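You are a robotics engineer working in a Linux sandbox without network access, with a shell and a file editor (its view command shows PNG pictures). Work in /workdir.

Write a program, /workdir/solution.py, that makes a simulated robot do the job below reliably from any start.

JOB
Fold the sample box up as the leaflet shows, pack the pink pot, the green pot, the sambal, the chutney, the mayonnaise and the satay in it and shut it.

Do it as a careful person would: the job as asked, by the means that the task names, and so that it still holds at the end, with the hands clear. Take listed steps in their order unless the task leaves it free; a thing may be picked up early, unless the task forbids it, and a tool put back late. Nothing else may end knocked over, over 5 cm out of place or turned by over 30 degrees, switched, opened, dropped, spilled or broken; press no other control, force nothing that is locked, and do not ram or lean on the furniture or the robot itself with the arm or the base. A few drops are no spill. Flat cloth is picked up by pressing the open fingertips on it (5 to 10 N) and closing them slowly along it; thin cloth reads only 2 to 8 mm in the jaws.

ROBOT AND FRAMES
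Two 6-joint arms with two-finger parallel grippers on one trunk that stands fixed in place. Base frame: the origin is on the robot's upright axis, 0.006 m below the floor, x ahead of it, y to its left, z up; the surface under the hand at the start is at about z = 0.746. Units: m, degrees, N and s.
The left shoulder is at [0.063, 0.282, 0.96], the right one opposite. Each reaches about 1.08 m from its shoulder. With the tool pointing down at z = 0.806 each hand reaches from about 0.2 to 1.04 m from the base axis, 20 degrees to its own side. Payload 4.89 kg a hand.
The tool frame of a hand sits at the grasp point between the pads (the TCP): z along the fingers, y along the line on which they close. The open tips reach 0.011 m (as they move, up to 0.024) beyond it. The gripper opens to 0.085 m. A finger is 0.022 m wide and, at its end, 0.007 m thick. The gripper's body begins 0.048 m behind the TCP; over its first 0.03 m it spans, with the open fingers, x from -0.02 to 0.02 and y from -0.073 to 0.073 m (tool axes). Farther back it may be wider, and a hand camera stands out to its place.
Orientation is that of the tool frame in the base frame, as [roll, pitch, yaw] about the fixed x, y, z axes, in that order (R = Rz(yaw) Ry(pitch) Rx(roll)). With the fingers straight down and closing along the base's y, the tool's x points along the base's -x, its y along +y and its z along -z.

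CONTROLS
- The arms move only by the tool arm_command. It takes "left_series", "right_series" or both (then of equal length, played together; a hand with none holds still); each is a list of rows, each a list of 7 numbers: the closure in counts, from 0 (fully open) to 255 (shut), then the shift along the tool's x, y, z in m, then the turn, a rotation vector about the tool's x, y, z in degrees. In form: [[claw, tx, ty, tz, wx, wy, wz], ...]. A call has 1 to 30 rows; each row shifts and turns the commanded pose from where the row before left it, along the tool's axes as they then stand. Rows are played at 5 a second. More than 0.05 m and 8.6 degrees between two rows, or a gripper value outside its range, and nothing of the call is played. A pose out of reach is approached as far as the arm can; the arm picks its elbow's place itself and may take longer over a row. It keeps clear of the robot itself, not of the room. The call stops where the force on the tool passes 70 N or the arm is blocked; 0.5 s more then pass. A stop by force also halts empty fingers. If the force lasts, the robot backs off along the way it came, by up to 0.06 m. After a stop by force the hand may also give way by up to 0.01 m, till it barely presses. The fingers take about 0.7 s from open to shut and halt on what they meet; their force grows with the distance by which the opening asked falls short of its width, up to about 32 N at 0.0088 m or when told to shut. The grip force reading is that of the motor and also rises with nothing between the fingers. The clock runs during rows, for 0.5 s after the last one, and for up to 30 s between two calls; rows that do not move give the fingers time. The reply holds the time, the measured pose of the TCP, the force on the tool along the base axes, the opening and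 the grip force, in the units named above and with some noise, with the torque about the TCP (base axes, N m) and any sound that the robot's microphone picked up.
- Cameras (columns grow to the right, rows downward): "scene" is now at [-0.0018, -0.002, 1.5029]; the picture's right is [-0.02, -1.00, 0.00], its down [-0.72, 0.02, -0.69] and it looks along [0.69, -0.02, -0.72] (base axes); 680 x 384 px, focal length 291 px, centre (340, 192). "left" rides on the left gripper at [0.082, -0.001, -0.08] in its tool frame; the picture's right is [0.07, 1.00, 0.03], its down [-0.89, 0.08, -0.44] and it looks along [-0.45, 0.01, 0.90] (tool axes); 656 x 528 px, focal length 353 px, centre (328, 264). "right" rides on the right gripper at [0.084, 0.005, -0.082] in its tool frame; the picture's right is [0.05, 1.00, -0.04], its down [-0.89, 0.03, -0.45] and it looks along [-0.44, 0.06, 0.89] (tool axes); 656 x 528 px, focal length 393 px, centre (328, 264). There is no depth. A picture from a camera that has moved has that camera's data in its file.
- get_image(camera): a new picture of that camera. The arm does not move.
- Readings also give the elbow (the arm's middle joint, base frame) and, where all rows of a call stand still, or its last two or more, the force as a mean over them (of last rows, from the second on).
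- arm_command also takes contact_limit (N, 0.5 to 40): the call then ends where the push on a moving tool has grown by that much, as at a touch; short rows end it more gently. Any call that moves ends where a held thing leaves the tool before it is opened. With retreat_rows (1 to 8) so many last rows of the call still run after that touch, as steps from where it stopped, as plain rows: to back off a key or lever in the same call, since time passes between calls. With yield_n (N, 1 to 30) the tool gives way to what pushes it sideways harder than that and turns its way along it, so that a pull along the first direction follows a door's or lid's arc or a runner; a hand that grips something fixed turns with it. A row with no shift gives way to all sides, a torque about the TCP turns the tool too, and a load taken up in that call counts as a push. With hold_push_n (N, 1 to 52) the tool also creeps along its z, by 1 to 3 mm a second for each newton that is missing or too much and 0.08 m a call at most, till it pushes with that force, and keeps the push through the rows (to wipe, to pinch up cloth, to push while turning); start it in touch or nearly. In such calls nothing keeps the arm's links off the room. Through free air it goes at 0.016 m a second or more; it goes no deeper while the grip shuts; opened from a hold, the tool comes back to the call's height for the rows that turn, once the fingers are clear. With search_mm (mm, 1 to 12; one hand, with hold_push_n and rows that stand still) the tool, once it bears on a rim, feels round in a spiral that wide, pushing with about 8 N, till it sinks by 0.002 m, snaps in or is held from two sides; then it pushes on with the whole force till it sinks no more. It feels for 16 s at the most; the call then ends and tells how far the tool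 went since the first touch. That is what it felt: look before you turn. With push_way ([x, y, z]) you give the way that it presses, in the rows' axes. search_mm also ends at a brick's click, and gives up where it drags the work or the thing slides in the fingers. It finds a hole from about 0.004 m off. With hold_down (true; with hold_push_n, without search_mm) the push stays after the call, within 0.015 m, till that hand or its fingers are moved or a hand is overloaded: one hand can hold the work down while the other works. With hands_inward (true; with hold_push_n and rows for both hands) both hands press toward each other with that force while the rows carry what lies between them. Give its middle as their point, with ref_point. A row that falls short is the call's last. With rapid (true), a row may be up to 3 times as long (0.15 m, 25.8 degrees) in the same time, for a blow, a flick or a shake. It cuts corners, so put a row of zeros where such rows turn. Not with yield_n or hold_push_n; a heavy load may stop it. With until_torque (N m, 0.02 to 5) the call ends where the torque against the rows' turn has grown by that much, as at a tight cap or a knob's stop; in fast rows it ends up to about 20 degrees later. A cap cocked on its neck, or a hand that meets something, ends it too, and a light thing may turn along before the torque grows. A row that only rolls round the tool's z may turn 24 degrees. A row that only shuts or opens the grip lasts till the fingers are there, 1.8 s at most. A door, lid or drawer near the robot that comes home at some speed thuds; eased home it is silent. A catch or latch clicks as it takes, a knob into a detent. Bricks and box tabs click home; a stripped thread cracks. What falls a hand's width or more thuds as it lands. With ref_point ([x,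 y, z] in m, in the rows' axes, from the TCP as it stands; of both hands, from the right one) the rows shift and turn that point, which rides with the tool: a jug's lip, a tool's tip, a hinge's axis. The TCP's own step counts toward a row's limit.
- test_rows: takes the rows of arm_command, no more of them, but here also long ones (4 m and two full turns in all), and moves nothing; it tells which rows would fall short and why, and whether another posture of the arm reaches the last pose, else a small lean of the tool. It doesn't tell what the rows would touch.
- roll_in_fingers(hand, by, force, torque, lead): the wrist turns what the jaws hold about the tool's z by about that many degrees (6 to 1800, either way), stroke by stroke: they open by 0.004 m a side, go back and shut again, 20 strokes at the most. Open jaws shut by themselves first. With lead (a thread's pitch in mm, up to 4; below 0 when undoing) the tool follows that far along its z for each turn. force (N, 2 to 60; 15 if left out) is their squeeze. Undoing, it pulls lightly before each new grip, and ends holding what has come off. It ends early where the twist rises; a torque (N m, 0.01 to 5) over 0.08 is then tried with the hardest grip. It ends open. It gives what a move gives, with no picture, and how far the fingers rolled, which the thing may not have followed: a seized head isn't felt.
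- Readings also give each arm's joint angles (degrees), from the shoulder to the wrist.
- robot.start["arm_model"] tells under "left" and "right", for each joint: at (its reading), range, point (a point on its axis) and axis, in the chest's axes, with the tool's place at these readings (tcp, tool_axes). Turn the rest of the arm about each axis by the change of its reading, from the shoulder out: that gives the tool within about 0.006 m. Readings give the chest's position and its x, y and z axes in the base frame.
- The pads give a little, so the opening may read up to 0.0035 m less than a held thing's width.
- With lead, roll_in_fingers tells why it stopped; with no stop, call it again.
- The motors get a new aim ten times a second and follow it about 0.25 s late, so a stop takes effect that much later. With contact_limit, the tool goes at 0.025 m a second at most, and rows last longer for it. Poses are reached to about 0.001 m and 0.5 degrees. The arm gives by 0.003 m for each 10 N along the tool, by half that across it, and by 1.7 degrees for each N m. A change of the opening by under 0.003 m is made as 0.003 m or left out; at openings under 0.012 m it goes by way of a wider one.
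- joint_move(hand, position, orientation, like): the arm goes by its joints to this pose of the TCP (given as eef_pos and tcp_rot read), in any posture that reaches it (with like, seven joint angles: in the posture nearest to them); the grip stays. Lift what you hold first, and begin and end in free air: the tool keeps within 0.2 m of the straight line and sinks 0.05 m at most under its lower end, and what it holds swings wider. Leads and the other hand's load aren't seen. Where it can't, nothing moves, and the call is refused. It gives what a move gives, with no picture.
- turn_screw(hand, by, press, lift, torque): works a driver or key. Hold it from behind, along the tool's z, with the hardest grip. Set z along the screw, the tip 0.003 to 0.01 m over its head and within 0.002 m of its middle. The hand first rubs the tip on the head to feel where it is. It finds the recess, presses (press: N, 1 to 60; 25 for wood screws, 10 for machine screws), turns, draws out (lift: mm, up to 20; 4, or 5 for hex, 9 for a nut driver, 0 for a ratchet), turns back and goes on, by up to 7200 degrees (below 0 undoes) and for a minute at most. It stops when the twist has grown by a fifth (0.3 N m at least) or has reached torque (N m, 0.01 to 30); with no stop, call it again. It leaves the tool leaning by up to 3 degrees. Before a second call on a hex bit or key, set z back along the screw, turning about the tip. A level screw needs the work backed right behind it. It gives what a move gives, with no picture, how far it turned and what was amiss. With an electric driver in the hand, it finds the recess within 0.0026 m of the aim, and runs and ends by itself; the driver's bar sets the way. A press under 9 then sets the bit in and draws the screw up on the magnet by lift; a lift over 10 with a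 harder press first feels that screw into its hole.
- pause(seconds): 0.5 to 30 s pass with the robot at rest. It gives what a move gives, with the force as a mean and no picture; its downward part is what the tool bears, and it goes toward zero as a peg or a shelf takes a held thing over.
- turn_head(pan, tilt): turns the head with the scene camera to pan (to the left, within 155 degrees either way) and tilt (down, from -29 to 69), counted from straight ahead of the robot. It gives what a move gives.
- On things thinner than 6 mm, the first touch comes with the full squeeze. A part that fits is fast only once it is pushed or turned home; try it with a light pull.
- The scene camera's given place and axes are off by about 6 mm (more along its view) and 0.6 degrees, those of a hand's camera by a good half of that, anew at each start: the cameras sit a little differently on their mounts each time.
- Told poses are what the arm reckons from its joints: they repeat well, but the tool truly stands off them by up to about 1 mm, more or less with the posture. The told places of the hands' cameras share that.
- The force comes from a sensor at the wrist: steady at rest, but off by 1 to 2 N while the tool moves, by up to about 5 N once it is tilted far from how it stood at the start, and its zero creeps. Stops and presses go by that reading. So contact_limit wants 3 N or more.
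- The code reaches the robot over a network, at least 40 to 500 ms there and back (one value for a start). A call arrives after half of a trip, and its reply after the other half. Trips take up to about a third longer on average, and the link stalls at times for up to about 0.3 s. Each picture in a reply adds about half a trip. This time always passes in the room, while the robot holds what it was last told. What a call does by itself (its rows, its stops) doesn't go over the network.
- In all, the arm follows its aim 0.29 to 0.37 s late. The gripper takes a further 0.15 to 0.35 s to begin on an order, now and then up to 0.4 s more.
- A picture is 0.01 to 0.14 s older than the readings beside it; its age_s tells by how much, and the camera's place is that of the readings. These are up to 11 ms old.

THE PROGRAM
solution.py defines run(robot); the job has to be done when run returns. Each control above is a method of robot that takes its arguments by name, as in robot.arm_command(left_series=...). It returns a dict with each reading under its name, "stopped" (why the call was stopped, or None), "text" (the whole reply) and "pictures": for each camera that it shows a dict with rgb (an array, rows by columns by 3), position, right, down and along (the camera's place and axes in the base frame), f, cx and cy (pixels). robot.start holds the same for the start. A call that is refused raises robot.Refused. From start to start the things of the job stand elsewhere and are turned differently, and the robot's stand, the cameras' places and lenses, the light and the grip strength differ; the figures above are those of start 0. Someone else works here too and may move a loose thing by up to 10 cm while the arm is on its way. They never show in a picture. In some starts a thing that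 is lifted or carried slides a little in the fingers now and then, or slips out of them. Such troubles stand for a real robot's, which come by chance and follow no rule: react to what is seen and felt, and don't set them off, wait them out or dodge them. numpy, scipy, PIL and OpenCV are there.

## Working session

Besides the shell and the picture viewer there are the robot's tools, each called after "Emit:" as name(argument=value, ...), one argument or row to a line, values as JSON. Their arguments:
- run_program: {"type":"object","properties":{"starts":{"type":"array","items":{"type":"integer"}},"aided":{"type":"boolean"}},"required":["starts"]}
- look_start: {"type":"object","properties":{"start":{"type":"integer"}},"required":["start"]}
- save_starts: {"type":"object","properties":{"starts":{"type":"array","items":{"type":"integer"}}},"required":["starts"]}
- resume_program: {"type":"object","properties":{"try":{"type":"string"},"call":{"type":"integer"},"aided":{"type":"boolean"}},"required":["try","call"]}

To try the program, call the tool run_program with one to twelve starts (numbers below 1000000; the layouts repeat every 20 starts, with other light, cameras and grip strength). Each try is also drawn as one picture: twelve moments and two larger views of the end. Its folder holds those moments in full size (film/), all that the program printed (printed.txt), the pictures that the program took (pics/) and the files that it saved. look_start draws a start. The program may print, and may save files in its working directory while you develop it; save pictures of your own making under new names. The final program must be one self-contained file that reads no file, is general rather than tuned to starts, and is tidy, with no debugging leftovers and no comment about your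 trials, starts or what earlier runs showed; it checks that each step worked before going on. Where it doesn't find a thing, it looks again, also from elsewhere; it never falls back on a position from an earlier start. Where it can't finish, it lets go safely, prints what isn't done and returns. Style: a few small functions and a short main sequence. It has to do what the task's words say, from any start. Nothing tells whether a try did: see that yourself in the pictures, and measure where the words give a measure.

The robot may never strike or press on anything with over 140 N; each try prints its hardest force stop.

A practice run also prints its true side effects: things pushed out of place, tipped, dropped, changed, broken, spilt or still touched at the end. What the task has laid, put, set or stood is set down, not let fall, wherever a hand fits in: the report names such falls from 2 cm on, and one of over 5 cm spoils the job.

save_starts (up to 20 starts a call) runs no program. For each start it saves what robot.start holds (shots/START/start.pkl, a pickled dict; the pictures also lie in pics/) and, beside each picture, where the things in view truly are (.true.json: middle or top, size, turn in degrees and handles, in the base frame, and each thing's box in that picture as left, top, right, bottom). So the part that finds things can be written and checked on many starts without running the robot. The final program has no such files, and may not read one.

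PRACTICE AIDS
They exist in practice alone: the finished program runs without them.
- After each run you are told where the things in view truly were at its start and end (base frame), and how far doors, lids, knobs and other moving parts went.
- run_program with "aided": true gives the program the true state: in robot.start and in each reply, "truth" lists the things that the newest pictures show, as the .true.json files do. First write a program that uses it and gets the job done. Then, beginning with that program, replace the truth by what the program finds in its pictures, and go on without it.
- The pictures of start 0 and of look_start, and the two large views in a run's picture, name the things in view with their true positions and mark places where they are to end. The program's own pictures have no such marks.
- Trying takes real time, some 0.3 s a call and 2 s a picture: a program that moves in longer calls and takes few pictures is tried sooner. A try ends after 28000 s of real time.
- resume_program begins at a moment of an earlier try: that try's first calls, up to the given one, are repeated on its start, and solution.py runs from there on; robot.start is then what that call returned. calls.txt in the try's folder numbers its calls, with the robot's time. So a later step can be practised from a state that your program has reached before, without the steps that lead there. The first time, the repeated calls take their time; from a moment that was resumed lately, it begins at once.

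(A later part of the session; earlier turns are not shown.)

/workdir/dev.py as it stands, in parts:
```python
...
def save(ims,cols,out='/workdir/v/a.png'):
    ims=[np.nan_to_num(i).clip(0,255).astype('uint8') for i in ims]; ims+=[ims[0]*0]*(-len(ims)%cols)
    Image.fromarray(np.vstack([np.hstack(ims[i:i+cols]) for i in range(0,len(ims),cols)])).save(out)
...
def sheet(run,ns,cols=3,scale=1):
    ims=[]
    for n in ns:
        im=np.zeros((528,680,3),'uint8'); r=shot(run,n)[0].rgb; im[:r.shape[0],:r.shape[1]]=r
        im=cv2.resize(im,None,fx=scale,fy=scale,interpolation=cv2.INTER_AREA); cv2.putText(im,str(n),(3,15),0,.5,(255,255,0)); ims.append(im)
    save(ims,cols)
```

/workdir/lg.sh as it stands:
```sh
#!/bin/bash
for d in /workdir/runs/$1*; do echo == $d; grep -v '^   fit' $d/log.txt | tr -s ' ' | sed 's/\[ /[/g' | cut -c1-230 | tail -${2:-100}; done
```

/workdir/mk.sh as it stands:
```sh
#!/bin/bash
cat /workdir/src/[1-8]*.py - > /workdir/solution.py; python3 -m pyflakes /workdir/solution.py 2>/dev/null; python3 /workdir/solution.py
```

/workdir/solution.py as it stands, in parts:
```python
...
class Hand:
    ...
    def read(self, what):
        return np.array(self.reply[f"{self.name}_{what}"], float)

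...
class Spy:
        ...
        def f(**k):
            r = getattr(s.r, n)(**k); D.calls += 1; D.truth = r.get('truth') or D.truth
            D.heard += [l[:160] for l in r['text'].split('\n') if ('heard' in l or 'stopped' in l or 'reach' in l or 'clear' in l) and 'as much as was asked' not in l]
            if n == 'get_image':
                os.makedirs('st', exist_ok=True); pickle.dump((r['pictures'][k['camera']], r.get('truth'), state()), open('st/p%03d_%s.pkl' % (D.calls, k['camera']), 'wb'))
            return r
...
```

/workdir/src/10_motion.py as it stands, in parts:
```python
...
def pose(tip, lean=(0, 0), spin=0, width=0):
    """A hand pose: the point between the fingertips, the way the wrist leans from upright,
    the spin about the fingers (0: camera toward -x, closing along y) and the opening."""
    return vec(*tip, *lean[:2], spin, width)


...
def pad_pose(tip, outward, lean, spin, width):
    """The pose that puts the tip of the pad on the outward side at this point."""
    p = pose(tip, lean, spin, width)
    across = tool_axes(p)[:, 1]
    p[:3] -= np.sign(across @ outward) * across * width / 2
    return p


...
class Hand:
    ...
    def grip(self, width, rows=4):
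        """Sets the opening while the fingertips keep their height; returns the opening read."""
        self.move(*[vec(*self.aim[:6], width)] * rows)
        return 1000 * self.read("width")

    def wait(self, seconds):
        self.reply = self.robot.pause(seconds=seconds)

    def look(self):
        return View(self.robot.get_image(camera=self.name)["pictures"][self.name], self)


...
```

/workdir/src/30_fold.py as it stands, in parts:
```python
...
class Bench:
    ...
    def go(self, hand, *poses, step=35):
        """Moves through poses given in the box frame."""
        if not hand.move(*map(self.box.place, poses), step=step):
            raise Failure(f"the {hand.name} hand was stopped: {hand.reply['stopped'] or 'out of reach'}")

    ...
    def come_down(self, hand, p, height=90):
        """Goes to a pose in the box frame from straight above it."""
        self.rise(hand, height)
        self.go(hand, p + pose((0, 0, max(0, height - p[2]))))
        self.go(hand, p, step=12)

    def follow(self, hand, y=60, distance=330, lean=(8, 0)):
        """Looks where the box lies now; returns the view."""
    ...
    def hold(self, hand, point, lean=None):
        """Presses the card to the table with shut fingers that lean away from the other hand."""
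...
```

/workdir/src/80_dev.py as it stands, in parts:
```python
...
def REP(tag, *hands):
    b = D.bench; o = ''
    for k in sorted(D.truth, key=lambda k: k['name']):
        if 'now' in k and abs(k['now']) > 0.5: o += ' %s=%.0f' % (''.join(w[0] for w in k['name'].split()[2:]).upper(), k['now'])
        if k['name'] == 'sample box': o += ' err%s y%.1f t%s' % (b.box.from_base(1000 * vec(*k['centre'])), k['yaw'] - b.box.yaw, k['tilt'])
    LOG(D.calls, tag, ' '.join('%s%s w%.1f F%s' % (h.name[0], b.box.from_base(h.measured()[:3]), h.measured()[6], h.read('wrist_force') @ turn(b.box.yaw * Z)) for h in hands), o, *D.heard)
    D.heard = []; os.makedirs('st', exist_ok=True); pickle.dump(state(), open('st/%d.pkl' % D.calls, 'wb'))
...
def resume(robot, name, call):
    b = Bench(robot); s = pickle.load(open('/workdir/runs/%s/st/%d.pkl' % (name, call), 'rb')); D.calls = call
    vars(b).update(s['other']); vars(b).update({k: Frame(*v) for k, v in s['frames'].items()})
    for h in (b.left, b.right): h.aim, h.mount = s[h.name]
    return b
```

```bash
cd /workdir && cat lib.py
```

```text
import numpy as np, pickle
from scipy.spatial.transform import Rotation as Rot
np.set_printoptions(precision=1,suppress=True,linewidth=200)
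HANDS=('left','right')
def rpy(a): return Rot.from_euler('xyz',a,degrees=True).as_matrix()
def unit(v):
    v=np.asarray(v,float); return v/np.linalg.norm(v)
def frame(z,x):
    z=unit(z); x=np.asarray(x,float); x=unit(x-z*(x@z)); return np.column_stack([x,np.cross(z,x),z])
def rot(axis,deg): return Rot.from_rotvec(unit(axis)*np.radians(deg)).as_matrix()
sind=lambda a:np.sin(np.radians(a)); cosd=lambda a:np.cos(np.radians(a))
X,Y,Z=np.eye(3)
class Bot:
    def __init__(s,robot):
        s.r=robot; s.last=robot.start; s.p={}; s.R={}
        for h in HANDS: s.sync(h)
        s.g={h:float(np.clip(255*(1-s.last[h+'_width']/0.085),0,255)) for h in HANDS}
        for h in HANDS:
            if s.g[h]>245: s.g[h]=255
        s.th={}; s.hide=[]; s.upd(s.last)
    def sync(s,h): s.p[h]=np.array(s.last[h+'_eef_pos']); s.R[h]=rpy(s.last[h+'_tcp_rot'])
    def upd(s,r):
        s.fresh={t['name']:t for t in r.get('truth') or []}; s.th.update(s.fresh)
    def setbox(s):
        t=s.th['sample box']; s.B=rot(Z,t['yaw']); s.o=np.array(t['centre'][:2]+[t['foot_top_z'][0]])
    def W(s,p): return s.o+s.B@np.array(p,float)/1000
    def rows(s,h,p,R,g=None,step=0.04,turn=8):
        p0,R0=s.p[h],s.R[h]; g=s.g[h] if g is None else g
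        w=Rot.from_matrix(R0.T@R).as_rotvec(); d=np.array(p)-p0
        n=int(max(1,np.ceil(np.linalg.norm(d)/step),np.ceil(np.degrees(np.linalg.norm(w))/turn)))
        out=[]
        for i in range(n):
            Ri=R0@Rot.from_rotvec(w*i/n).as_matrix()
            out.append([float(g)]+list(map(float,Ri.T@d/n))+list(map(float,np.degrees(w/n))))
        s.p[h],s.R[h],s.g[h]=np.array(p,float),R,g
        return out
    def play(s,ser,**k):
        n=max(map(len,ser.values()))
        for h in ser: ser[h]=ser[h]+[[ser[h][-1][0]]+[0]*6]*(n-len(ser[h]))
        for i in range(0,n,30):
            s.last=s.r.arm_command(**{h+'_series':ser[h][i:i+30] for h in ser},**k); s.upd(s.last)
            extra=[l for l in s.last['text'].split('\n') if not l.startswith(('left_','right_','chest','head','time_s','left joints','right joints'))]
            extra=[l for l in extra if 'as much as was asked' not in l]
            if extra: print('   >>',' | '.join(extra)[:300])
            if s.last['stopped'] or k:
                for h in ser: s.sync(h)
            if s.last['stopped']: break
        return s.last
    def go(s,h,p,R=None,g=None,step=0.04,turn=8,**k):
        return s.play({h:s.rows(h,p,s.R[h] if R is None else R,g,step,turn)},**k)
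    def trows(s,h,p,R=None,g=None,step=40,turn=8,tip=(0,0,24)):
        R=s.R[h] if R is None else s.B@R
        return s.rows(h,s.W(p)-R@np.array(tip)/1000,R,g,step/1000,turn)
    def tip(s,h,p,R=None,g=None,step=40,turn=8,tip=(0,0,24),**k):
        return s.play({h:s.trows(h,p,R,g,step,turn,tip)},**k)
    def path(s,h,pts,step=10,tip=(0,0,24),**k):
        rows=[]
        for q in pts:
            if not isinstance(q,tuple) or np.isscalar(q[0]): q=(q,)
            rows+=s.trows(h,*q,step=step,tip=tip)
        return s.play({h:rows},**k)
    def where(s,h,tip=(0,0,24)):
        return s.B.T@(np.array(s.last[h+'_eef_pos'])+rpy(s.last[h+'_tcp_rot'])@np.array(tip)/1000-s.o)*1000
    def force(s,h): return s.B.T@np.array(s.last[h+'_wrist_force'])
    def look(s,c='scene'):
        r=s.r.get_image(camera=c); s.upd(r); return r['pictures'][c]
    def angles(s):
        o=' '.join('%s=%.0f'%(''.join(w[0] for w in n.split()[2:]).upper(),t['now']) for n,t in sorted(s.fresh.items()) if 'now' in t and abs(t['now'])>0.5 and not any(k in n for k in s.hide))
        if 'sample box' in s.fresh:
            t=s.fresh['sample box']; o+=' box %s y%.0f t%s'%(s.B.T@(np.array(t['centre'])-s.o)*1000,t['yaw'],t['tilt'])
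        return o
    def rep(s,tag,*hs,tip=(0,0,24)):
        print(tag,' '.join('%s%s F%s'%(h[0],s.where(h,tip),s.force(h)) for h in hs),s.angles())

L,R='left','right'
def tipz(w): return 24.3-0.97*(56.93-np.sqrt(57.15**2-(w/2-5)**2))
def cnt(w): return float(np.clip(255*(1-w/85),0,255))
def lean(u,t,x): return frame(-sind(t)*np.array(u,float)-cosd(t)*Z,x)
V=lambda *a:np.array(a,float)
def seq(b,h,pts,step=10,turn=8,**k):
    import re
    while pts:
        rows=[];own=[]
        for j,(p,Rm,w,f) in enumerate(pts):
            g0=b.g[h]; r=b.trows(h,p,Rm,cnt(w),step,turn,tip=(0,f*w/2,tipz(w)))
            for i,q in enumerate(r): q[0]=g0+(cnt(w)-g0)*(i+1)/len(r)
            rows+=r; own+=[j]*len(r)
        r=b.play({h:rows},**k)
        if not(r['stopped'] and 'held thing' in r['stopped']): return r
        pts=pts[own[int(re.search(r'row (\d+)',r['text']).group(1))-1]:]
def up(b,h,dz=80): b.go(h,b.p[h]+[0,0,dz/1000])
def hold(b,h,p,u,t=28,x=None,over=16):
    Rm=lean(u,t,u if x is None else x)
    seq(b,h,[(V(*p,90),Rm,0,0),(V(*p,14),Rm,0,0)],step=35)
    seq(b,h,[(V(*p,3+11*sind(t)-over),Rm,0,0)],step=4); b.rep('hold',h)
def wait(b,s): b.last=b.r.pause(seconds=s); b.upd(b.last)
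def prise(b,h,hinge,u,Ln,x,push=9,amax=45,w=85):
    hinge=V(*hinge,0); u=V(*u); f=np.sign(lean(u,0,x)[:,1]@u)
    P=lambda d,z,t:(hinge+d*u+z*Z,lean(u,t,x),w,f); T=(0,f*w/2,tipz(w))
    seq(b,h,[P(Ln+6,70,6),P(Ln+6,8,6)],step=35)
    seq(b,h,[P(Ln+6,-1,6),P(Ln-push,-1,6)],step=3); b.rep(' pushed',h,tip=T)
    r=Ln-push
    seq(b,h,[P(r*cosd(a),-1+r*sind(a),6+a*.35) for a in np.linspace(0,amax,9)[1:]],step=4); b.rep(' lifted',h,tip=T)
    seq(b,h,[P(Ln+8,r*sind(amax)+2,20),P(Ln+8,3,20)],step=8); b.rep(' released',h,tip=T)
    return P,T
def side(b,h,s,over=133,dwell=15):
    P,T=prise(b,h,(s*101.5,-15),(s,0,0),43.5,-Y)
    pts=[P(40,3,20),P(35,12.5,20),P(27,18,20),P(17,21.5,20)]
    pts+=[P(25*cosd(a)+1.5*sind(a),1.5+25*sind(a)-1.5*cosd(a),t) for a,t in ((75,14),(90,8),(105,8),(120,8),(over,8))]
    seq(b,h,pts,step=5); b.rep(' over',h,tip=T)
    wait(b,dwell)
    seq(b,h,pts[-2:-6:-1]+[P(25,25,8)],step=6); b.rep(' back',h,tip=T)
    up(b,h,50)
def ear(b,h,sx,sy,over=140,dwell=4):
    Rm=lean(Y,0,sy*Y); c=V(sx*106,sy*78.5,20)
    def P(a,r=42):
        d=V(-sx*sind(a),sy*cosd(a),0); n=V(sx*cosd(a),sy*sind(a),0)
        return (c+r*d+n*(1.5+12*abs(n[0])+11*abs(n[1])),Rm,0,0)
    p0=P(-15,35)
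    seq(b,h,[(p0[0]+55*Z,Rm,0,0),p0],step=30)
    seq(b,h,[P(a,35) for a in np.linspace(0,over,9)],step=9); b.rep(' ear',h)
    wait(b,dwell)
    seq(b,h,[P(a,35) for a in np.linspace(over,55,5)[1:]]+[(P(55,35)[0]+55*Z,Rm,0,0)],step=14); b.rep(' ear rel',h)
def front_up(b,h):
    P0,T=prise(b,h,(0,-115),(0,-1,0),58,-X,push=7,amax=55)
    P=lambda d,z,t:P0(d-33.5,z,t)
    E=lambda a,s:P(91.5*cosd(a)-s*sind(20),91.5*sind(a)-s*cosd(20),20)
    seq(b,h,[P(87,3,20),E(20,12),E(35,18),E(50,25),E(70,30),E(80,30)],step=8); b.rep(' up',h,tip=T)
    seq(b,h,[E(50,25),E(30,15)],step=10); b.rep(' rel',h,tip=T)
    up(b,h,70)
def roll(b,h):
    Rm=lean(Y,0,-X); C=lambda y,z:(V(0,y,z),Rm,0,0)
    seq(b,h,[C(-175,110),C(-170,40)],step=30)
    seq(b,h,[C(-135,45),C(-115,58),C(-95,63)],step=8); b.look(h); b.rep(' vert',h)
    seq(b,h,[C(-80,68),C(-65,64)],step=5);b.rep(' mid',h)
    seq(b,h,[C(-55,56),C(-50,49)],step=5);b.look(h); b.rep(' horiz',h)
    I=lambda y,z:(V(0,y,z),Rm,y+84,1)
    seq(b,h,[(V(0,-50,49),Rm,w,1) for w in (8,16,24,34,34,34,34)]); b.rep(' open',h)
    seq(b,h,[I(-50,30)],step=4); b.look(h); b.rep(' dn',h)
    for y,z in ((-58,22),(-66,17),(-72,15),(-75,15)):
        seq(b,h,[I(y,z)]*3,step=3); b.rep(' w%.1f g%.1f'%(b.last[h+'_width']*1000,b.last[h+'_grip_force']),h)
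    seq(b,h,[(V(0,-78,15),Rm,30,0)]*4); b.rep(' opened',h)
    up(b,h,70); b.look(h); b.rep(' end',h); b.look(L)
def roll(b,h):
    Rm=lean(Y,0,-X); I=lambda y,z,yo:(V(0,y,z),Rm,y-yo,1)
    seq(b,h,[I(-175,110,-220),I(-170,45,-215)],step=30); 
    def st(*a,look=False,step=5):
        seq(b,h,[I(*a)]*2,step=step)
        if look: b.look(h)
        w=b.last[h+'_width']*1000
        b.rep(' w%.1f g%.1f'%(w,b.last[h+'_grip_force']),h,tip=(0,w/2,tipz(w)))
        if np.linalg.norm(b.force(h))>35: raise SystemExit
    st(-130,58,-175,step=8)
    st(-105,64,-150,look=True); st(-92,60,-137); st(-80,52,-125); st(-72,45,-117,look=True); st(-66,38,-111); st(-62,33,-100); st(-58,29,-92,look=True); st(-56,26,-85)
    st(-62,20,-84); st(-67,17,-84); st(-71,15,-84); st(-75,15,-84)
    st(-60,15,-95)
    up(b,h,70); b.look(h); b.rep(' end',h); b.look(L)
def finish_roll(b,h):
    Rm=lean(Y,0,-X); I=lambda y,z,yo:(V(0,y,z),Rm,y-yo,1)
    def st(*a,look=False,step=4):
        seq(b,h,[I(*a)]*2,step=step)
        if look: b.look(h)
        w=b.last[h+'_width']*1000
        b.rep(' w%.1f g%.1f'%(w,b.last[h+'_grip_force']),h,tip=(0,w/2,tipz(w)))
        if np.linalg.norm(b.force(h))>35: raise SystemExit
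    st(-50,49,-70);st(-50,49,-86); st(-50,38,-86); st(-52,28,-85,look=True); st(-54,18,-84)
    st(-55,7,-84); st(-62,8,-84); st(-69,9,-84); st(-78,9,-84);st(-78,9,-78)
    st(-45,9,-100)
    up(b,h,70); b.look(h); b.rep(' end',h); b.look(L)
def seat(b,h):
    Rm=lean(Y,0,-X)
    seq(b,h,[(V(0,-76,80),Rm,0,0),(V(0,-76,55),Rm,0,0)],step=20)
    seq(b,h,[(V(0,-76,40),Rm,0,0)],step=3); b.rep('seat',h)
    seq(b,h,[(V(0,-76,90),Rm,0,0)],step=20); b.rep('seated',h)
def flap(b,h,hinge,u,Ln,x,over,dwell=10,push=8,w=85):
    P,T=prise(b,h,hinge,u,Ln,x,push=push,amax=55,w=w); k=Ln/43.5; r=24
    pts=[P(Ln-3.5,3,20),P(35*k,12.5*k,20),P(27*k,18*k,20),P(15,20,20)]
    A=lambda a,t=8:P(r*cosd(a)+1.5*sind(a),1.5+r*sind(a)-1.5*cosd(a),t)
    pts+=[A(75,14)]+[A(a) for a in np.linspace(90,over,6)]
    seq(b,h,pts,step=5); b.look(h); b.rep(' over',h,tip=T)
    wait(b,dwell)
    seq(b,h,pts[-2:-8:-1]+[P(25,25,8)],step=6); b.rep(' back',h,tip=T)
    up(b,h,50)

def lidpt(al,be,s,off=1.5):
    return V(0,81.5+43*cosd(al)+s*cosd(al+be)+off*sind(al+be),1.5+43*sind(al)+s*sind(al+be)-off*cosd(al+be))
def lid_pre(b,h):
    Rm=lean(Y,8,-X)
    seq(b,h,[(V(0,280,80),Rm,30,0),(V(0,280,20),Rm,30,0)],step=20)
    seq(b,h,[(V(0,280,20),Rm,0,0)]*5); b.rep('pinch %.1f'%(b.last[h+'_width']*1000),h)
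    Q=lambda a,w:(lidpt(a,4,155,-18.5),lean(Y,8-a*.9,-X),w,0)
    seq(b,h,[Q(a,0) for a in range(3,37,3)],step=12); b.rep('lift',h)
    seq(b,h,[Q(a,0) for a in range(33,12,-3)],step=12); b.rep('lower',h)
    seq(b,h,[Q(15,30)]*4); b.go(h,b.p[h]-b.R[h][:,2]*.05); b.rep('rel',h)
def lid_push(b,h,al,be,s=130,t=30):
    Rm=lean(Y,t,Y)
    if al+be<90-t: p=lidpt(al,be,154.5)+Rm[:,2]*(154.5-s)
    else: p=lidpt(al,be,s)
    return (p+Rm[:,0]*11,Rm,0,0)
def horn(t,dz=0,a=13.5):
    return (V(0,-83+(a-11)*cosd(t),46+(a-11)*sind(t)+dz),lean(-Y,t,-Y),0,0)
def lid_lift(b):
    seq(b,R,[horn(30,55),horn(30,8)],step=25); seq(b,R,[horn(30,-7)],step=3); b.rep('hold',R)
    A=lambda a,r:(V(0,81.5+r*cosd(a),r*sind(a)-0.5),lean(Y,6+a*0.0,-X),45,1)
    seq(b,L,[A(20,225),A(10,210),A(0,210)],step=25)
    seq(b,L,[A(0,194)],step=3); b.rep('pushed',L,R)
    seq(b,L,[A(a,194-a*.05) for a in range(0,52,3)],step=10); b.rep('lifted',L,R)
    seq(b,L,[A(a,196) for a in range(48,10,-3)]+[A(10,215)],step=10); b.rep('rel',L,R)
    up(b,L,60)
    p=lid_push(b,L,10,0,140)
    seq(b,L,[(p[0]+V(0,20,90),)+p[1:],(p[0]+V(0,20,0),)+p[1:]],step=25)
    seq(b,L,[lid_push(b,L,a,5,135) for a in range(10,91,5)],step=16); b.look(); b.rep('up',L,R)
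def lid_close(b):
    def to(be,n=1,d=0):
        seq(b,L,[lid_push(b,L,90,a,105,30) for a in np.linspace(be-d,be,n)],step=16); b.rep('be%d'%be,L,R)
        if np.linalg.norm(b.force(L))>35: b.look(R); raise SystemExit
    to(30,4,20); to(55,4,20); to(65,2,5); to(69); b.look(R)
    seq(b,R,[horn(t,-7) for t in (25,20,15,8)],step=3); b.look(R); b.rep('horn',L,R)
    for be in (73,77,81): to(be)
    b.look(R)
    seq(b,R,[horn(8,4),horn(30,15,-40)],step=6); b.rep('R off',L)
    for be in (85,88,90,92): to(be)
    b.look(R)
    seq(b,L,[(V(0,0,130),lean(Y,30,Y),0,0)],step=5); b.look(R); b.rep('off',L); wait(b,10); b.look(); b.rep('later')
def lid_lift(b,k=1.15):
    seq(b,R,[horn(30,55),horn(30,8)],step=25); seq(b,R,[horn(30,-7)],step=3); b.rep('hold',R)
    h=L; Rm=lean(Y,5,-X)
    seq(b,h,[(V(0,280,80),Rm,30,0),(V(0,280,20),Rm,30,0)],step=20)
    seq(b,h,[(V(0,280,20),Rm,0,0)]*5); b.rep('pinch %.1f'%(b.last[h+'_width']*1000),h)
    Q=lambda a,w:(lidpt(a,4,155,-18.5),lean(Y,5-a*k,-X),w,0)
    seq(b,h,[Q(a,0) for a in range(3,49,3)],step=12); b.rep('lift',h)
    seq(b,h,[Q(a,0) for a in range(45,12,-3)],step=12); b.rep('lower',h)
    seq(b,h,[Q(15,30)]*4); b.go(h,b.p[h]-b.R[h][:,2]*.05); b.rep('rel',h)
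    p=lid_push(b,L,8,0,142)
    seq(b,L,[(p[0]+V(0,20,90),)+p[1:],(p[0]+V(0,20,0),)+p[1:]],step=25)
    seq(b,L,[lid_push(b,L,a,5,135) for a in range(5,91,5)],step=16); b.look(); b.rep('up',L,R)
```

```bash
cd /workdir && ./lg.sh 029 && tail -30 solution.py && ls runs/029_start12/st | tr '\n' ' ' && python3 -c "
exec(open('dev.py').read())
import os
ns=sorted(int(f[1:4]) for f in os.listdir('runs/029_start12/st') if f[0]=='p')
print(ns); sheet('029',ns[-6:],3,0.8)"
```

```text
== /workdir/runs/029_start12
17 found [-4.8 -0.5 0. ] err[-0.7 -0.5 1.6] y0.2 t0
21 hold r[0.9 -54.7 7.7] w0.0 F[1.1 7.7 28.5] err[0.1 -1.1 1.6] y0.2 t0
28 pushed l[114. 20.1 3.5] w56.4 F[11.1 2.6 4.7] err[-1.4 -1.6 1.6] y0.2 t0
29 lifted l[102.2 21. 40.4] w56.4 F[11.1 5.7 2.9] err[-4.8 -2.9 1.6] y1.2 t0 RS=41
30 released l[128.3 20.1 11.5] w55.6 F[0. 2.2 -0.6] err[-4.8 -2.9 1.6] y1.2 t0 RS=16
32 over l[53.2 19.5 34.1] w55.6 F[13.2 3.4 14.3] err[-4.8 -2.9 1.6] y1.2 t0 RS=120
36 side seen at 71 l[40.1 61.4 213. ] w0.0 F[0.7 1.2 0.4] err[0.3 -0.7 1.6] y-0.2 t0 RS=70
42 pinch 2.7 l[105.8 20.1 14.4] w2.7 F[0.3 1.1 1.1] err[1.4 0.9 1.6] y-0.2 t0 RS=80
44 carried [549.1 210.5 737.4] l[103.5 21.5 14.5] w2.7 F[-0.1 0.9 3.6] err[-0.6 1.8 1.6] y0.0 t0 RS=80
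58 cal right err[-0.8 -0.9 1.6] y-0.2 t0 RS=70
62 hold r[-0.8 -55. 7.7] w0.0 F[-9.2 -0.6 35.9] err[-0.8 -0.9 1.6] y-0.2 t0 RS=70
69 pushed l[-114.3 22.5 3.7] w56.4 F[-12.2 3.9 6.7] err[1.9 -1.7 1.6] y-0.3 t0 RS=70
70 lifted l[-102.3 23.6 39.1] w56.4 F[-15.3 5.8 3.9] err[5.1 -1.7 1.6] y-1.3 t0 LS=38 RS=70
71 released l[-127.8 22. 11.4] w55.6 F[-1.9 1.3 3.5] err[5.1 -1.7 1.6] y-1.3 t0 LS=14 RS=70
73 over l[-50.5 21.7 29.1] w55.6 F[-1.8 1. 4.8] err[6.3 -1. 1.6] y-1.3 t0 LS=129
77 side seen at 76 l[23.3 63.6 214.2] w0.0 F[-0.7 0.1 0.2] err[0.2 -0.6 1.6] y0.1 t0 LS=76 RS=70
82 ear l[-71.1 63.4 19. ] w0.0 F[-0.1 0. 0.2] err[0.2 -0.6 1.6] y0.1 t0 LBE=134 LS=75
88 ear l[69.5 63.3 19.8] w0.0 F[-1. 0.1 0.3] err[0.2 -0.6 1.6] y0.1 t0 RBE=131 RS=71
92 back ears err[-0.5 -0.2 1.6] y0.2 t0 LS=74 RS=70
98 hold l[-0.3 52.1 7.2] w0.0 F[-11.7 -2.4 44. ] err[-3. -1.5 1.6] y-0.8 t0 LBE=77 LS=74 RBE=75 RS=70
106 ear r[-71.3 -62.1 19.1] w0.0 F[0.2 -0.3 0.2] err[0.8 -0.9 1.6] y-0.3 t0 LBE=77 LFE=137 LS=75 RBE=75
112 ear r[70.2 -61.7 18.9] w0.0 F[0.4 0.2 0.6] err[0.8 -0.9 1.6] y-0.3 t0 LBE=77 RBE=75 RFE=135 RS=70
116 front ears err[-0.4 -1.4 1.6] y0.0 t0 LBE=77 LFE=79 LS=74 RBE=75 RFE=78 RS=69
120 pushed r[0.9 -144.7 3.9] w56.4 F[1. -10.6 5.8] err[-0.4 -1.4 1.6] y0.0 t0 LBE=77 LFE=79 RBE=75 RFE=78
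121 lifted r[1.1 -123.8 53.4] w56.4 F[0.1 -7.4 6.2] err[-0.1 -0.5 1.6] y0.0 t0 IW=15 LBE=77 LFE=79 RBE=75 RFE=78 WT=45
122 released r[-0. -156.8 11.4] w55.6 F[0.5 0.6 3.8] err[-0.1 -0.5 1.6] y0.0 t0 LBE=77 LFE=79 RBE=75 RFE=78 WT=18
124 front up r[0.2 -151.2 107.3] w55.6 F[0.6 0.3 0. ] err[-0.1 -0.5 1.6] y0.0 t0 FW=11 IW=1 LBE=77 LS=74 RBE=75 RS=69 WT=41
131 roof r[0. -49.2 52.9] w0.0 F[-0. 2.5 11.9] err[-0.1 -0.5 1.6] y0.0 t0 FW=82 IW=10 LBE=77 LFE=117 RBE=75 RFE=124 WT=80
def REP(tag, *hands):
    b = D.bench; o = ''
    for k in sorted(D.truth, key=lambda k: k['name']):
        if 'now' in k and abs(k['now']) > 0.5: o += ' %s=%.0f' % (''.join(w[0] for w in k['name'].split()[2:]).upper(), k['now'])
        if k['name'] == 'sample box': o += ' err%s y%.1f t%s' % (b.box.from_base(1000 * vec(*k['centre'])), k['yaw'] - b.box.yaw, k['tilt'])
    LOG(D.calls, tag, ' '.join('%s%s w%.1f F%s' % (h.name[0], b.box.from_base(h.measured()[:3]), h.measured()[6], h.read('wrist_force') @ turn(b.box.yaw * Z)) for h in hands), o, *D.heard)
    D.heard = []; os.makedirs('st', exist_ok=True); pickle.dump(state(), open('st/%d.pkl' % D.calls, 'wb'))
class Spy:
    def __init__(s, r): s.r = r; s.start = r.start; s.Refused = r.Refused
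    def __getattr__(s, n):
        def f(**k):
            r = getattr(s.r, n)(**k); D.calls += 1; D.truth = r.get('truth') or D.truth
            D.heard += [l[:160] for l in r['text'].split('\n') if ('heard' in l or 'stopped' in l or 'reach' in l or 'clear' in l) and 'as much as was asked' not in l]
            if n == 'get_image':
                os.makedirs('st', exist_ok=True); pickle.dump((r['pictures'][k['camera']], r.get('truth'), state()), open('st/p%03d_%s.pkl' % (D.calls, k['camera']), 'wb'))
            return r
        return f
_init = Bench.__init__
def _new(self, robot):
    D.bench = self; _init(self, Spy(robot))
Bench.__init__ = _new
def resume(robot, name, call):
    b = Bench(robot); s = pickle.load(open('/workdir/runs/%s/st/%d.pkl' % (name, call), 'rb')); D.calls = call
    vars(b).update(s['other']); vars(b).update({k: Frame(*v) for k, v in s['frames'].items()})
    for h in (b.left, b.right): h.aim, h.mount = s[h.name]
    return b

def run(robot):
    b=Bench(robot)
    raise_sides(b,*find_blank(b)); fold_ears(b); raise_front(b)
106.pkl 112.pkl 116.pkl 120.pkl 121.pkl 122.pkl 124.pkl 131.pkl 17.pkl 21.pkl 28.pkl 29.pkl 30.pkl 32.pkl 36.pkl 42.pkl 44.pkl 58.pkl 62.pkl 69.pkl 70.pkl 71.pkl 73.pkl 77.pkl 82.pkl 88.pkl 92.pkl 98.pkl p005_scene.pkl p011_left.pkl p013_left.pkl p015_left.pkl p017_left.pkl p024_left.pkl p036_left.pkl p048_left.pkl p052_right.pkl p054_right.pkl p056_right.pkl p058_right.pkl p065_left.pkl p077_left.pkl p092_left.pkl p101_right.pkl p116_right.pkl p126_right.pkl p131_right.pkl [5, 11, 13, 15, 17, 24, 36, 48, 52, 54, 56, 58, 65, 77, 92, 101, 116, 126, 131]
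```

View /workdir/v/a.png

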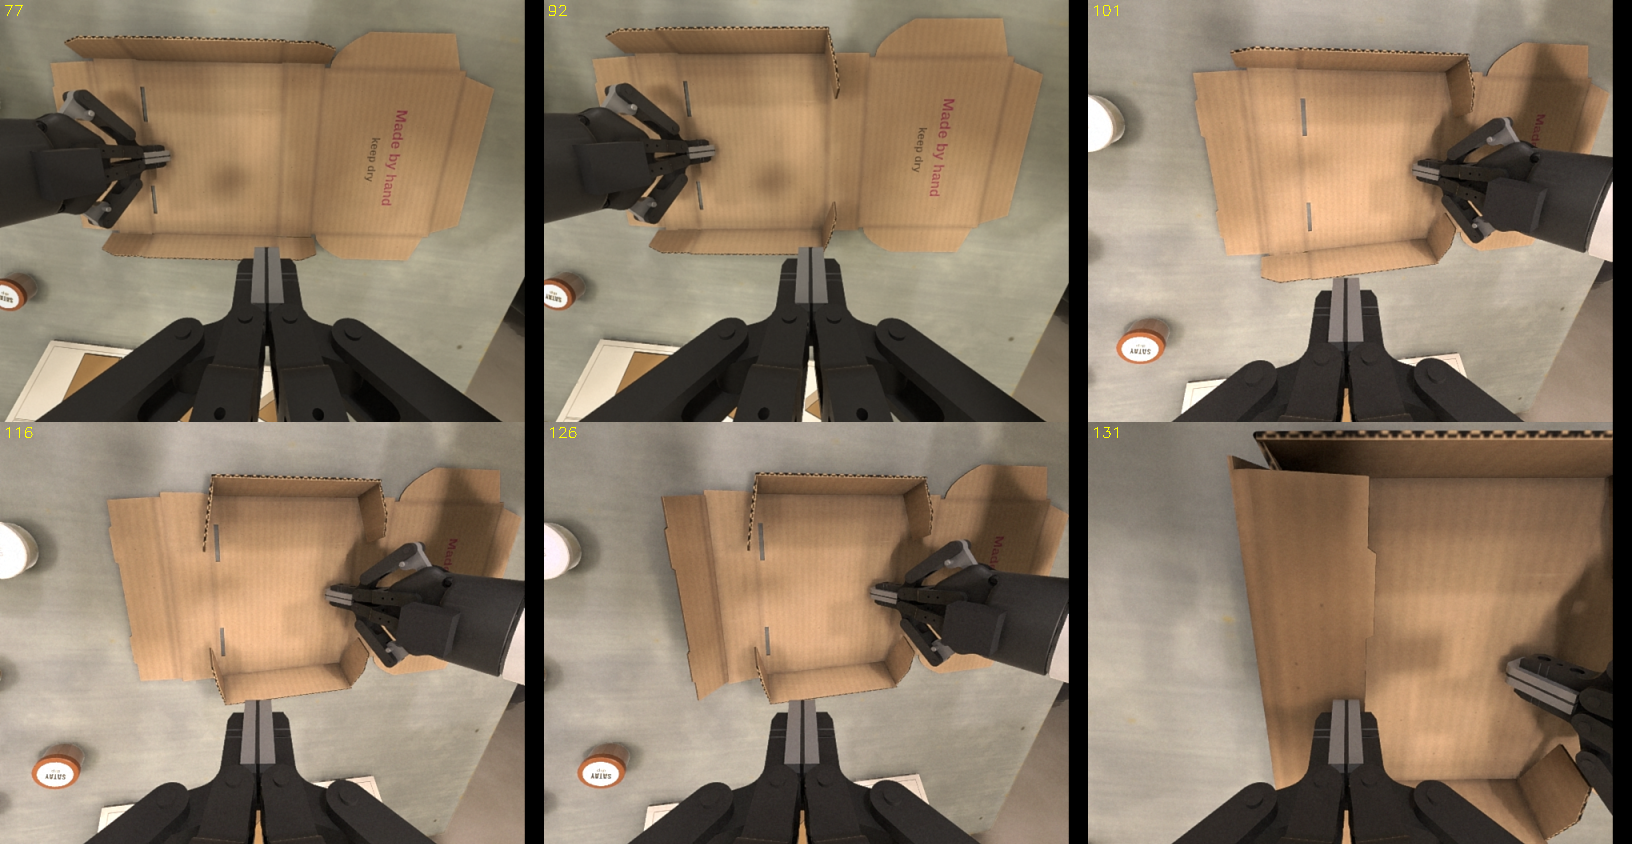

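View /workdir/start0/pics/000_scene.png

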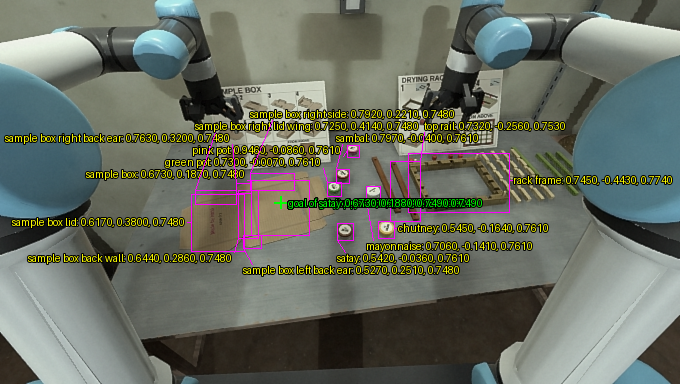

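```bash
cd /workdir && ls runs v pics && ls runs/001*/ runs/001*/pics runs/002*/pics 2>/dev/null | head -60
```

```text
pics:

runs:
002_start0
003_start13
004_start13
005_start13
006_start13
007_start13
008_start13
009_start6
010_start6
011_start6
012_start6
013_start6
014_start6
015_start6
016_start6
017_start6
018_start6
019_start6
020_start6
021_start6
022_start6
023_start6
024_start13
025_start13
026_start12
026_start4
027_start12
028_start12
029_start12

v:
a.png
all0.png
all1.png
m.png
runs/002_start0/pics:
000_left.json
000_left.png
000_right.json
000_right.png
000_scene.json
000_scene.png
002_left.json
002_left.png
004_left.json
004_left.png
007_left.json
007_left.png
009_left.json
009_left.png
011_left.json
011_left.png
014_left.json
014_left.png
016_left.json
016_left.png
019_left.json
019_left.png
021_left.json
021_left.png
024_left.json
024_left.png
026_left.json
026_left.png
029_left.json
029_left.png
```

```bash
cd /workdir && python3 -c "
exec(open('dev.py').read())
import glob
fs=sorted(glob.glob('runs/002_start0/pics/*_left.png'))[1:7]
save([np.array(Image.open(f).convert('RGB')) for f in fs],3)"
```

```text
(no output)
```

View /workdir/v/a.png

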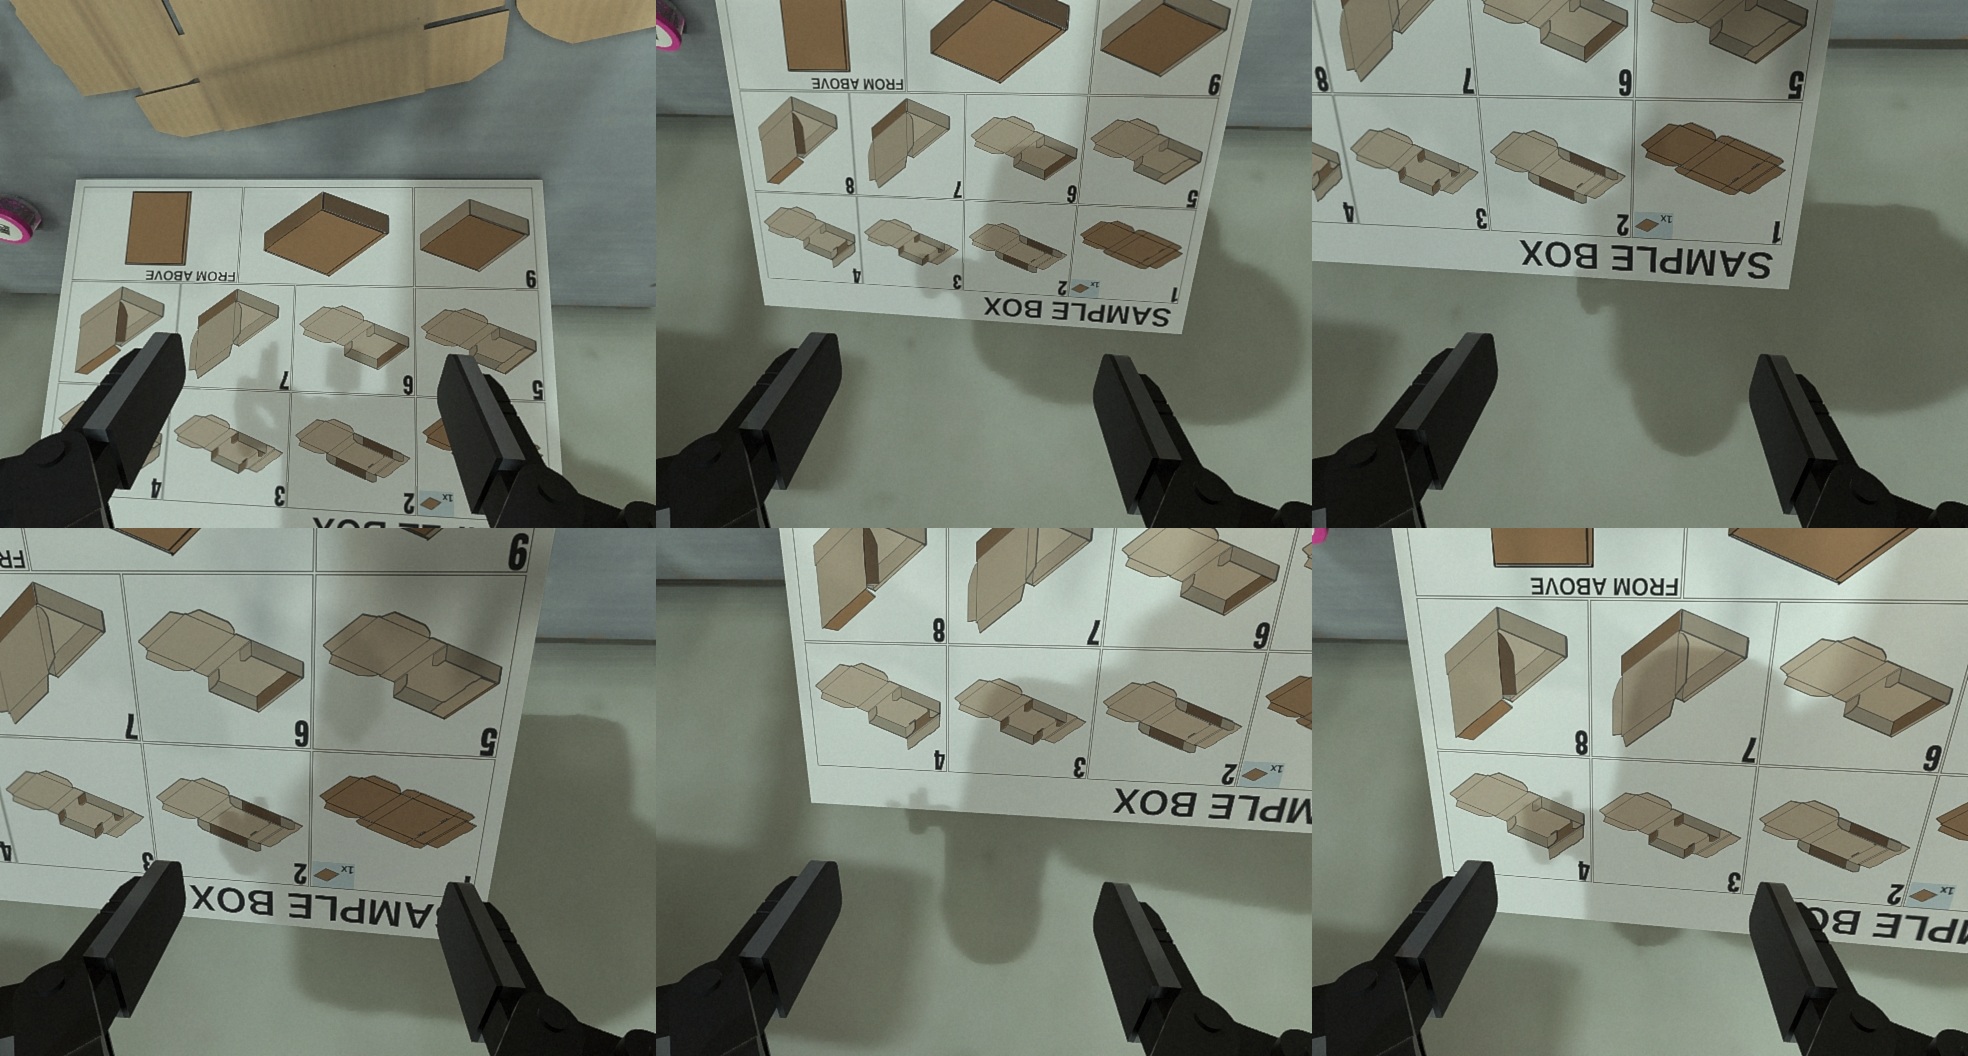

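```bash
cd /workdir && cat >> src/40_steps.py <<'E'
def lock_front(bench):
    """Squares the sides so that their ears lie in the front wall, rolls the wall over them and seats its tabs."""
    left, right = bench.left, bench.right
    for side in (-1, 1):
        bench.come_down(left, pose((145 * side, 50, 25), 25 * Y, -90))
        bench.go(left, *[pose((x * side, 50, 25), 25 * Y, -90) for x in (113, 113, 113)], step=6)
        REP("ratchet", left, right)  #DEV
        bench.go(left, pose((145 * side, 50, 25), 25 * Y, -90), step=10)
    bench.follow(left, 170, lean=(8, 15))
    bench.hold(left, (0, 60))
    for inner, z in ((-70, 49), (-60, 49), (-50, 49), (-50, 38), (-52, 28), (-54, 18), (-55, 7), (-62, 10), (-69, 14), (-78, 18)):
        p = pose((0, (inner - 85) / 2, z), width=inner + 85) if z < 49 else pad_pose((0, -50, 49), Y, (0, 0), 0, inner + 85)
        bench.go(right, p, p, step=4)
        REP("roll", right)  #DEV
    right.grip(0, 10); right.look(); REP("shut", right)  #DEV
    right.wait(4); REP("shut", right)  #DEV
    right.grip(56)
    bench.come_down(right, pose((0, -76, 55)), 70)
    right.look(); REP("before seat", right)  #DEV
    for z in (44, 40, 36, 32):
        bench.go(right, pose((0, -76, z)), step=3); right.look()
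        REP("seat", right)  #DEV
    bench.follow(right, -30, lean=(0, -12))
    REP("seated", right)  #DEV


E
./mk.sh <<'E'
def run(robot):
    b=resume(robot,"029_start12",131)
    lock_front(b)
E
```

```text
(no output)
```

Emit:
resume_program(
  try="029_start12",
  call=131,
  aided=true,
)

```text
start 12: the program crashed; ended at 360 s after 24 calls; force stops 1, the hardest at 98 N; side effects: sample box is still touched; sample box front is still touched; sample box roll is still touched; sample box inner is still touched; picture: runs/030_start12/film.png
truly, at the start (base frame, m): sample box middle [0.664, 0.212, 0.739], turned 125.0 degrees; pink pot middle [0.888, -0.088, 0.752], turned -72.0 degrees; sample box inside top [0.663, 0.211, 0.741], turned 125.0 degrees; green pot middle [0.55, -0.141, 0.752], turned -129.0 degrees; sambal middle [0.815, -0.107, 0.752], turned 18.0 degrees; chutney middle [0.706, -0.082, 0.752], turned 147.0 degrees; mayonnaise middle [0.571, -0.05, 0.752], turned -165.0 degrees; satay middle [0.813, 0.002, 0.752], turned -91.0 degrees; sample box right side middle [0.594, 0.314, 0.739], turned to 0.0 degrees (shut 90.0, open 0.0); sample box right back ear middle [0.51, 0.255, 0.739], turned to 0.0 degrees (shut 90.0, open 0.0); sample box right front ear middle [0.681, 0.373, 0.739], turned to -0.0 degrees (shut 90.0, open 0.0); sample box back wall middle [0.579, 0.154, 0.739], turned to -0.0 degrees (shut 90.0, open 0.0); sample box front wall middle [0.749, 0.271, 0.739], turned to -0.0 degrees (shut 90.0, open 0.0); sample box wall top middle [0.77, 0.285, 0.739], turned to -0.0 degrees (shut 90.0, open 0.0); sample box right lid wing middle [0.432, 0.19, 0.739], turned to 0.0 degrees (shut 90.0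, open 0.0); sample box inner wall middle [0.79, 0.299, 0.739], turned to 0.0 degrees (shut 90.0, open 0.0)
truly, at the end (base frame, m): sample box middle [0.555, 0.215, 0.739], turned 18.0 degrees; sample box inside top [0.555, 0.216, 0.741], turned 18.0 degrees; green pot middle [0.55, -0.141, 0.752], turned -129.0 degrees; sambal middle [0.815, -0.107, 0.752], turned 18.0 degrees; chutney middle [0.706, -0.082, 0.752], turned 147.0 degrees; mayonnaise middle [0.572, -0.053, 0.752], turned -164.0 degrees; satay middle [0.813, 0.002, 0.752], turned -91.0 degrees; sample box wall top middle [0.579, 0.141, 0.783], turned to 78.9 degrees (shut 90.0, open 0.0); sample box front wall middle [0.58, 0.137, 0.761], turned to 90.6 degrees (shut 90.0, open 0.0); sample box inner wall middle [0.576, 0.149, 0.763], turned to 84.8 degrees (shut 90.0, open 0.0); sample box back wall middle [0.524, 0.313, 0.739], turned to 0.0 degrees (shut 90.0, open 0.0); sample box left back ear middle [0.456, 0.271, 0.761], turned to 76.8 degrees (shut 90.0, open 0.0); sample box right back ear middle [0.605, 0.319, 0.761], turned to 75.1 degrees (shut 90.0, open 0.0); sample box left front ear middle [0.507, 0.118, 0.761], turned to 91.3 degrees (shut 90.0, open 0.0); sample box right front ear middle [0.65, 0.164, 0.761], turned to 91.6 degrees (shut 90.0, open 0.0); sample box left side middle [0.458, 0.184, 0.761], turned to 89.3 degrees (shut 90.0, open 0.0)
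truly, parts that move: sample box right side turns from 90 (shut) to 0 (open) degrees: 0 at the start, 0 to 120.2 on the way, 87.8 at the end; sample box right back ear turns from 90 (shut) to 0 (open) degrees: 0 at the start, 0 to 130.9 on the way, 75.1 at the end; sample box right front ear turns from 90 (shut) to 0 (open) degrees: -0 at the start, -0 to 134.9 on the way, 91.6 at the end; sample box back wall turns from 90 (shut) to 0 (open) degrees: -0 at the start, -0 to -0 on the way, 0 at the end; sample box front wall turns from 90 (shut) to 0 (open) degrees: -0 at the start, -0 to 90.8 on the way, 90.6 at the end; sample box wall top turns from 90 (shut) to 0 (open) degrees: -0 at the start, -0 to 95.4 on the way, 78.9 at the end; sample box right lid wing turns from 90 (shut) to 0 (open) degrees: 0 at the start, 0 to 0.1 on the way, 0.1 at the end; sample box inner wall turns from 90 (shut) to 0 (open) degrees: 0 at the start, 0 to 84.8 on the way, 84.8 at the end
Traceback (most recent call last):
  File "solution.py", line 646, in run
    lock_front(b)
    ~~~~~~~~~~^^^
  File "solution.py", line 592, in lock_front
    bench.go(right, p, p, step=4)
    ~~~~~~~~^^^^^^^^^^^^^^^^^^^^^
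  File "solution.py", line 370, in go
    raise Failure(f"the {hand.name} hand was stopped: {hand.reply['stopped'] or 'out of reach'}")
<run_path>.Failure: the right hand was stopped: stopped in row 4 (right hand): the force on the tool passed its limit at 98 N (the readings are from after the stop); the commanded pose is now the measured one
```

```bash
cd /workdir && ./lg.sh 030
```

```text
== /workdir/runs/030_start12
135 ratchet l[-114.2 52.6 23.8] w0.0 F[-4. -1. -0.4] r[0.1 -49.2 52.8] w0.0 F[-0.1 2.3 11.4] err[0.6 -1.7 1.6] y0.0 t0 FW=82 IW=10 LBE=77 LFE=89 LS=91 RFE=128 RS=80 WT=82
140 ratchet l[112.4 52.1 24. ] w0.0 F[-0.8 -1.4 0.1] r[0.1 -49.2 52.8] w0.0 F[-0.1 2.3 11.4] err[-1.9 -3.1 1.6] y1.0 t0 FW=82 IW=9 LFE=89 LS=88 RBE=75 RFE=89 RS=90 WT=87
148 hold l[-1. 61.4 7.3] w0.0 F[-10.7 -1.7 45.2] err[0.3 -0.5 1.6] y-0.5 t0 FW=81 IW=8 LBE=77 LFE=89 RBE=75 RFE=89 WT=88
149 roll r[-0.5 -57.6 48.1] w15.1 F[1.1 2.1 3.5] err[0.3 -0.5 1.6] y-0.5 t0 FW=81 IW=9 LBE=77 LFE=89 RBE=75 RFE=89 WT=88
150 roll r[-0.4 -62.6 48.3] w25.1 F[0.9 2.1 3.5] err[0.3 -0.5 1.6] y-0.5 t0 FW=81 IW=9 LBE=77 LFE=89 RBE=75 RFE=89 WT=88
151 roll r[-0.6 -68.3 48.1] w35.1 F[0.7 1. 3.3] err[0.3 -0.5 1.6] y-0.5 t0 FW=81 IW=8 LBE=77 LFE=89 RBE=75 RFE=89 WT=88
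152 roll r[-0.7 -68.1 45.1] w35.9 F[-4.7 -1.2 19.6] err[0.3 -0.5 1.6] y-0.5 t0 FW=81 IW=10 LBE=77 LFE=89 RBE=75 RFE=89 WT=91
153 roll r[-0. -72.5 40.8] w34.8 F[-6.7 -10. 31. ] err[0.3 -0.5 1.6] y-0.5 t0 FW=91 IW=11 LBE=77 LFE=94 RBE=75 RFE=95 WT=94
154 roll r[0.1 -74.3 39. ] w34.8 F[-12.5 -16.1 49.7] err[0.3 -0.5 1.6] y-0.5 t0 FW=91 IW=16 LBE=77 LFE=94 RBE=75 RFE=94 WT=95
```

```bash
cd /workdir && python3 - <<'E'
s=open('src/40_steps.py').read()
a=s.index("    for inner, z in ((-70, 49)"); b=s.index("    right.grip(0, 10)")
s=s[:a]+'''    roll(bench)


def roll(bench):
    left, right = bench.left, bench.right
    for outer, inner, z in ((-65, -50, 49), (-85, -50, 49), (-105, -50, 49), (-105, -50, 36), (-86, -51, 32), (-85, -54, 18),
                            (-84, -55, 7), (-84, -62, 8), (-84, -69, 11), (-82, -76, 16)):
        p = pose((0, (inner + outer) / 2, z), width=inner - outer)
        bench.go(right, p, p, p, step=4)
        REP("roll", right)  #DEV
'''+s[b:]
open('src/40_steps.py','w').write(s)
E
./mk.sh <<'E'
def run(robot):
    b=resume(robot,"030_start12",148)
    roll(b)
E
grep -n "" runs/030_start12/calls.txt | tail -12 | cut -c1-200
```

```text
144:144 341.0 s get_image
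145:145 342.0 s arm_command
146:146 345.3 s arm_command
147:147 347.4 s arm_command
148:148 349.2 s arm_command
149:149 350.7 s arm_command
150:150 352.0 s arm_command
151:151 353.3 s arm_command
152:152 354.8 s arm_command
153:153 357.3 s arm_command
154:154 358.8 s arm_command
155:155 360.0 s arm_command
```

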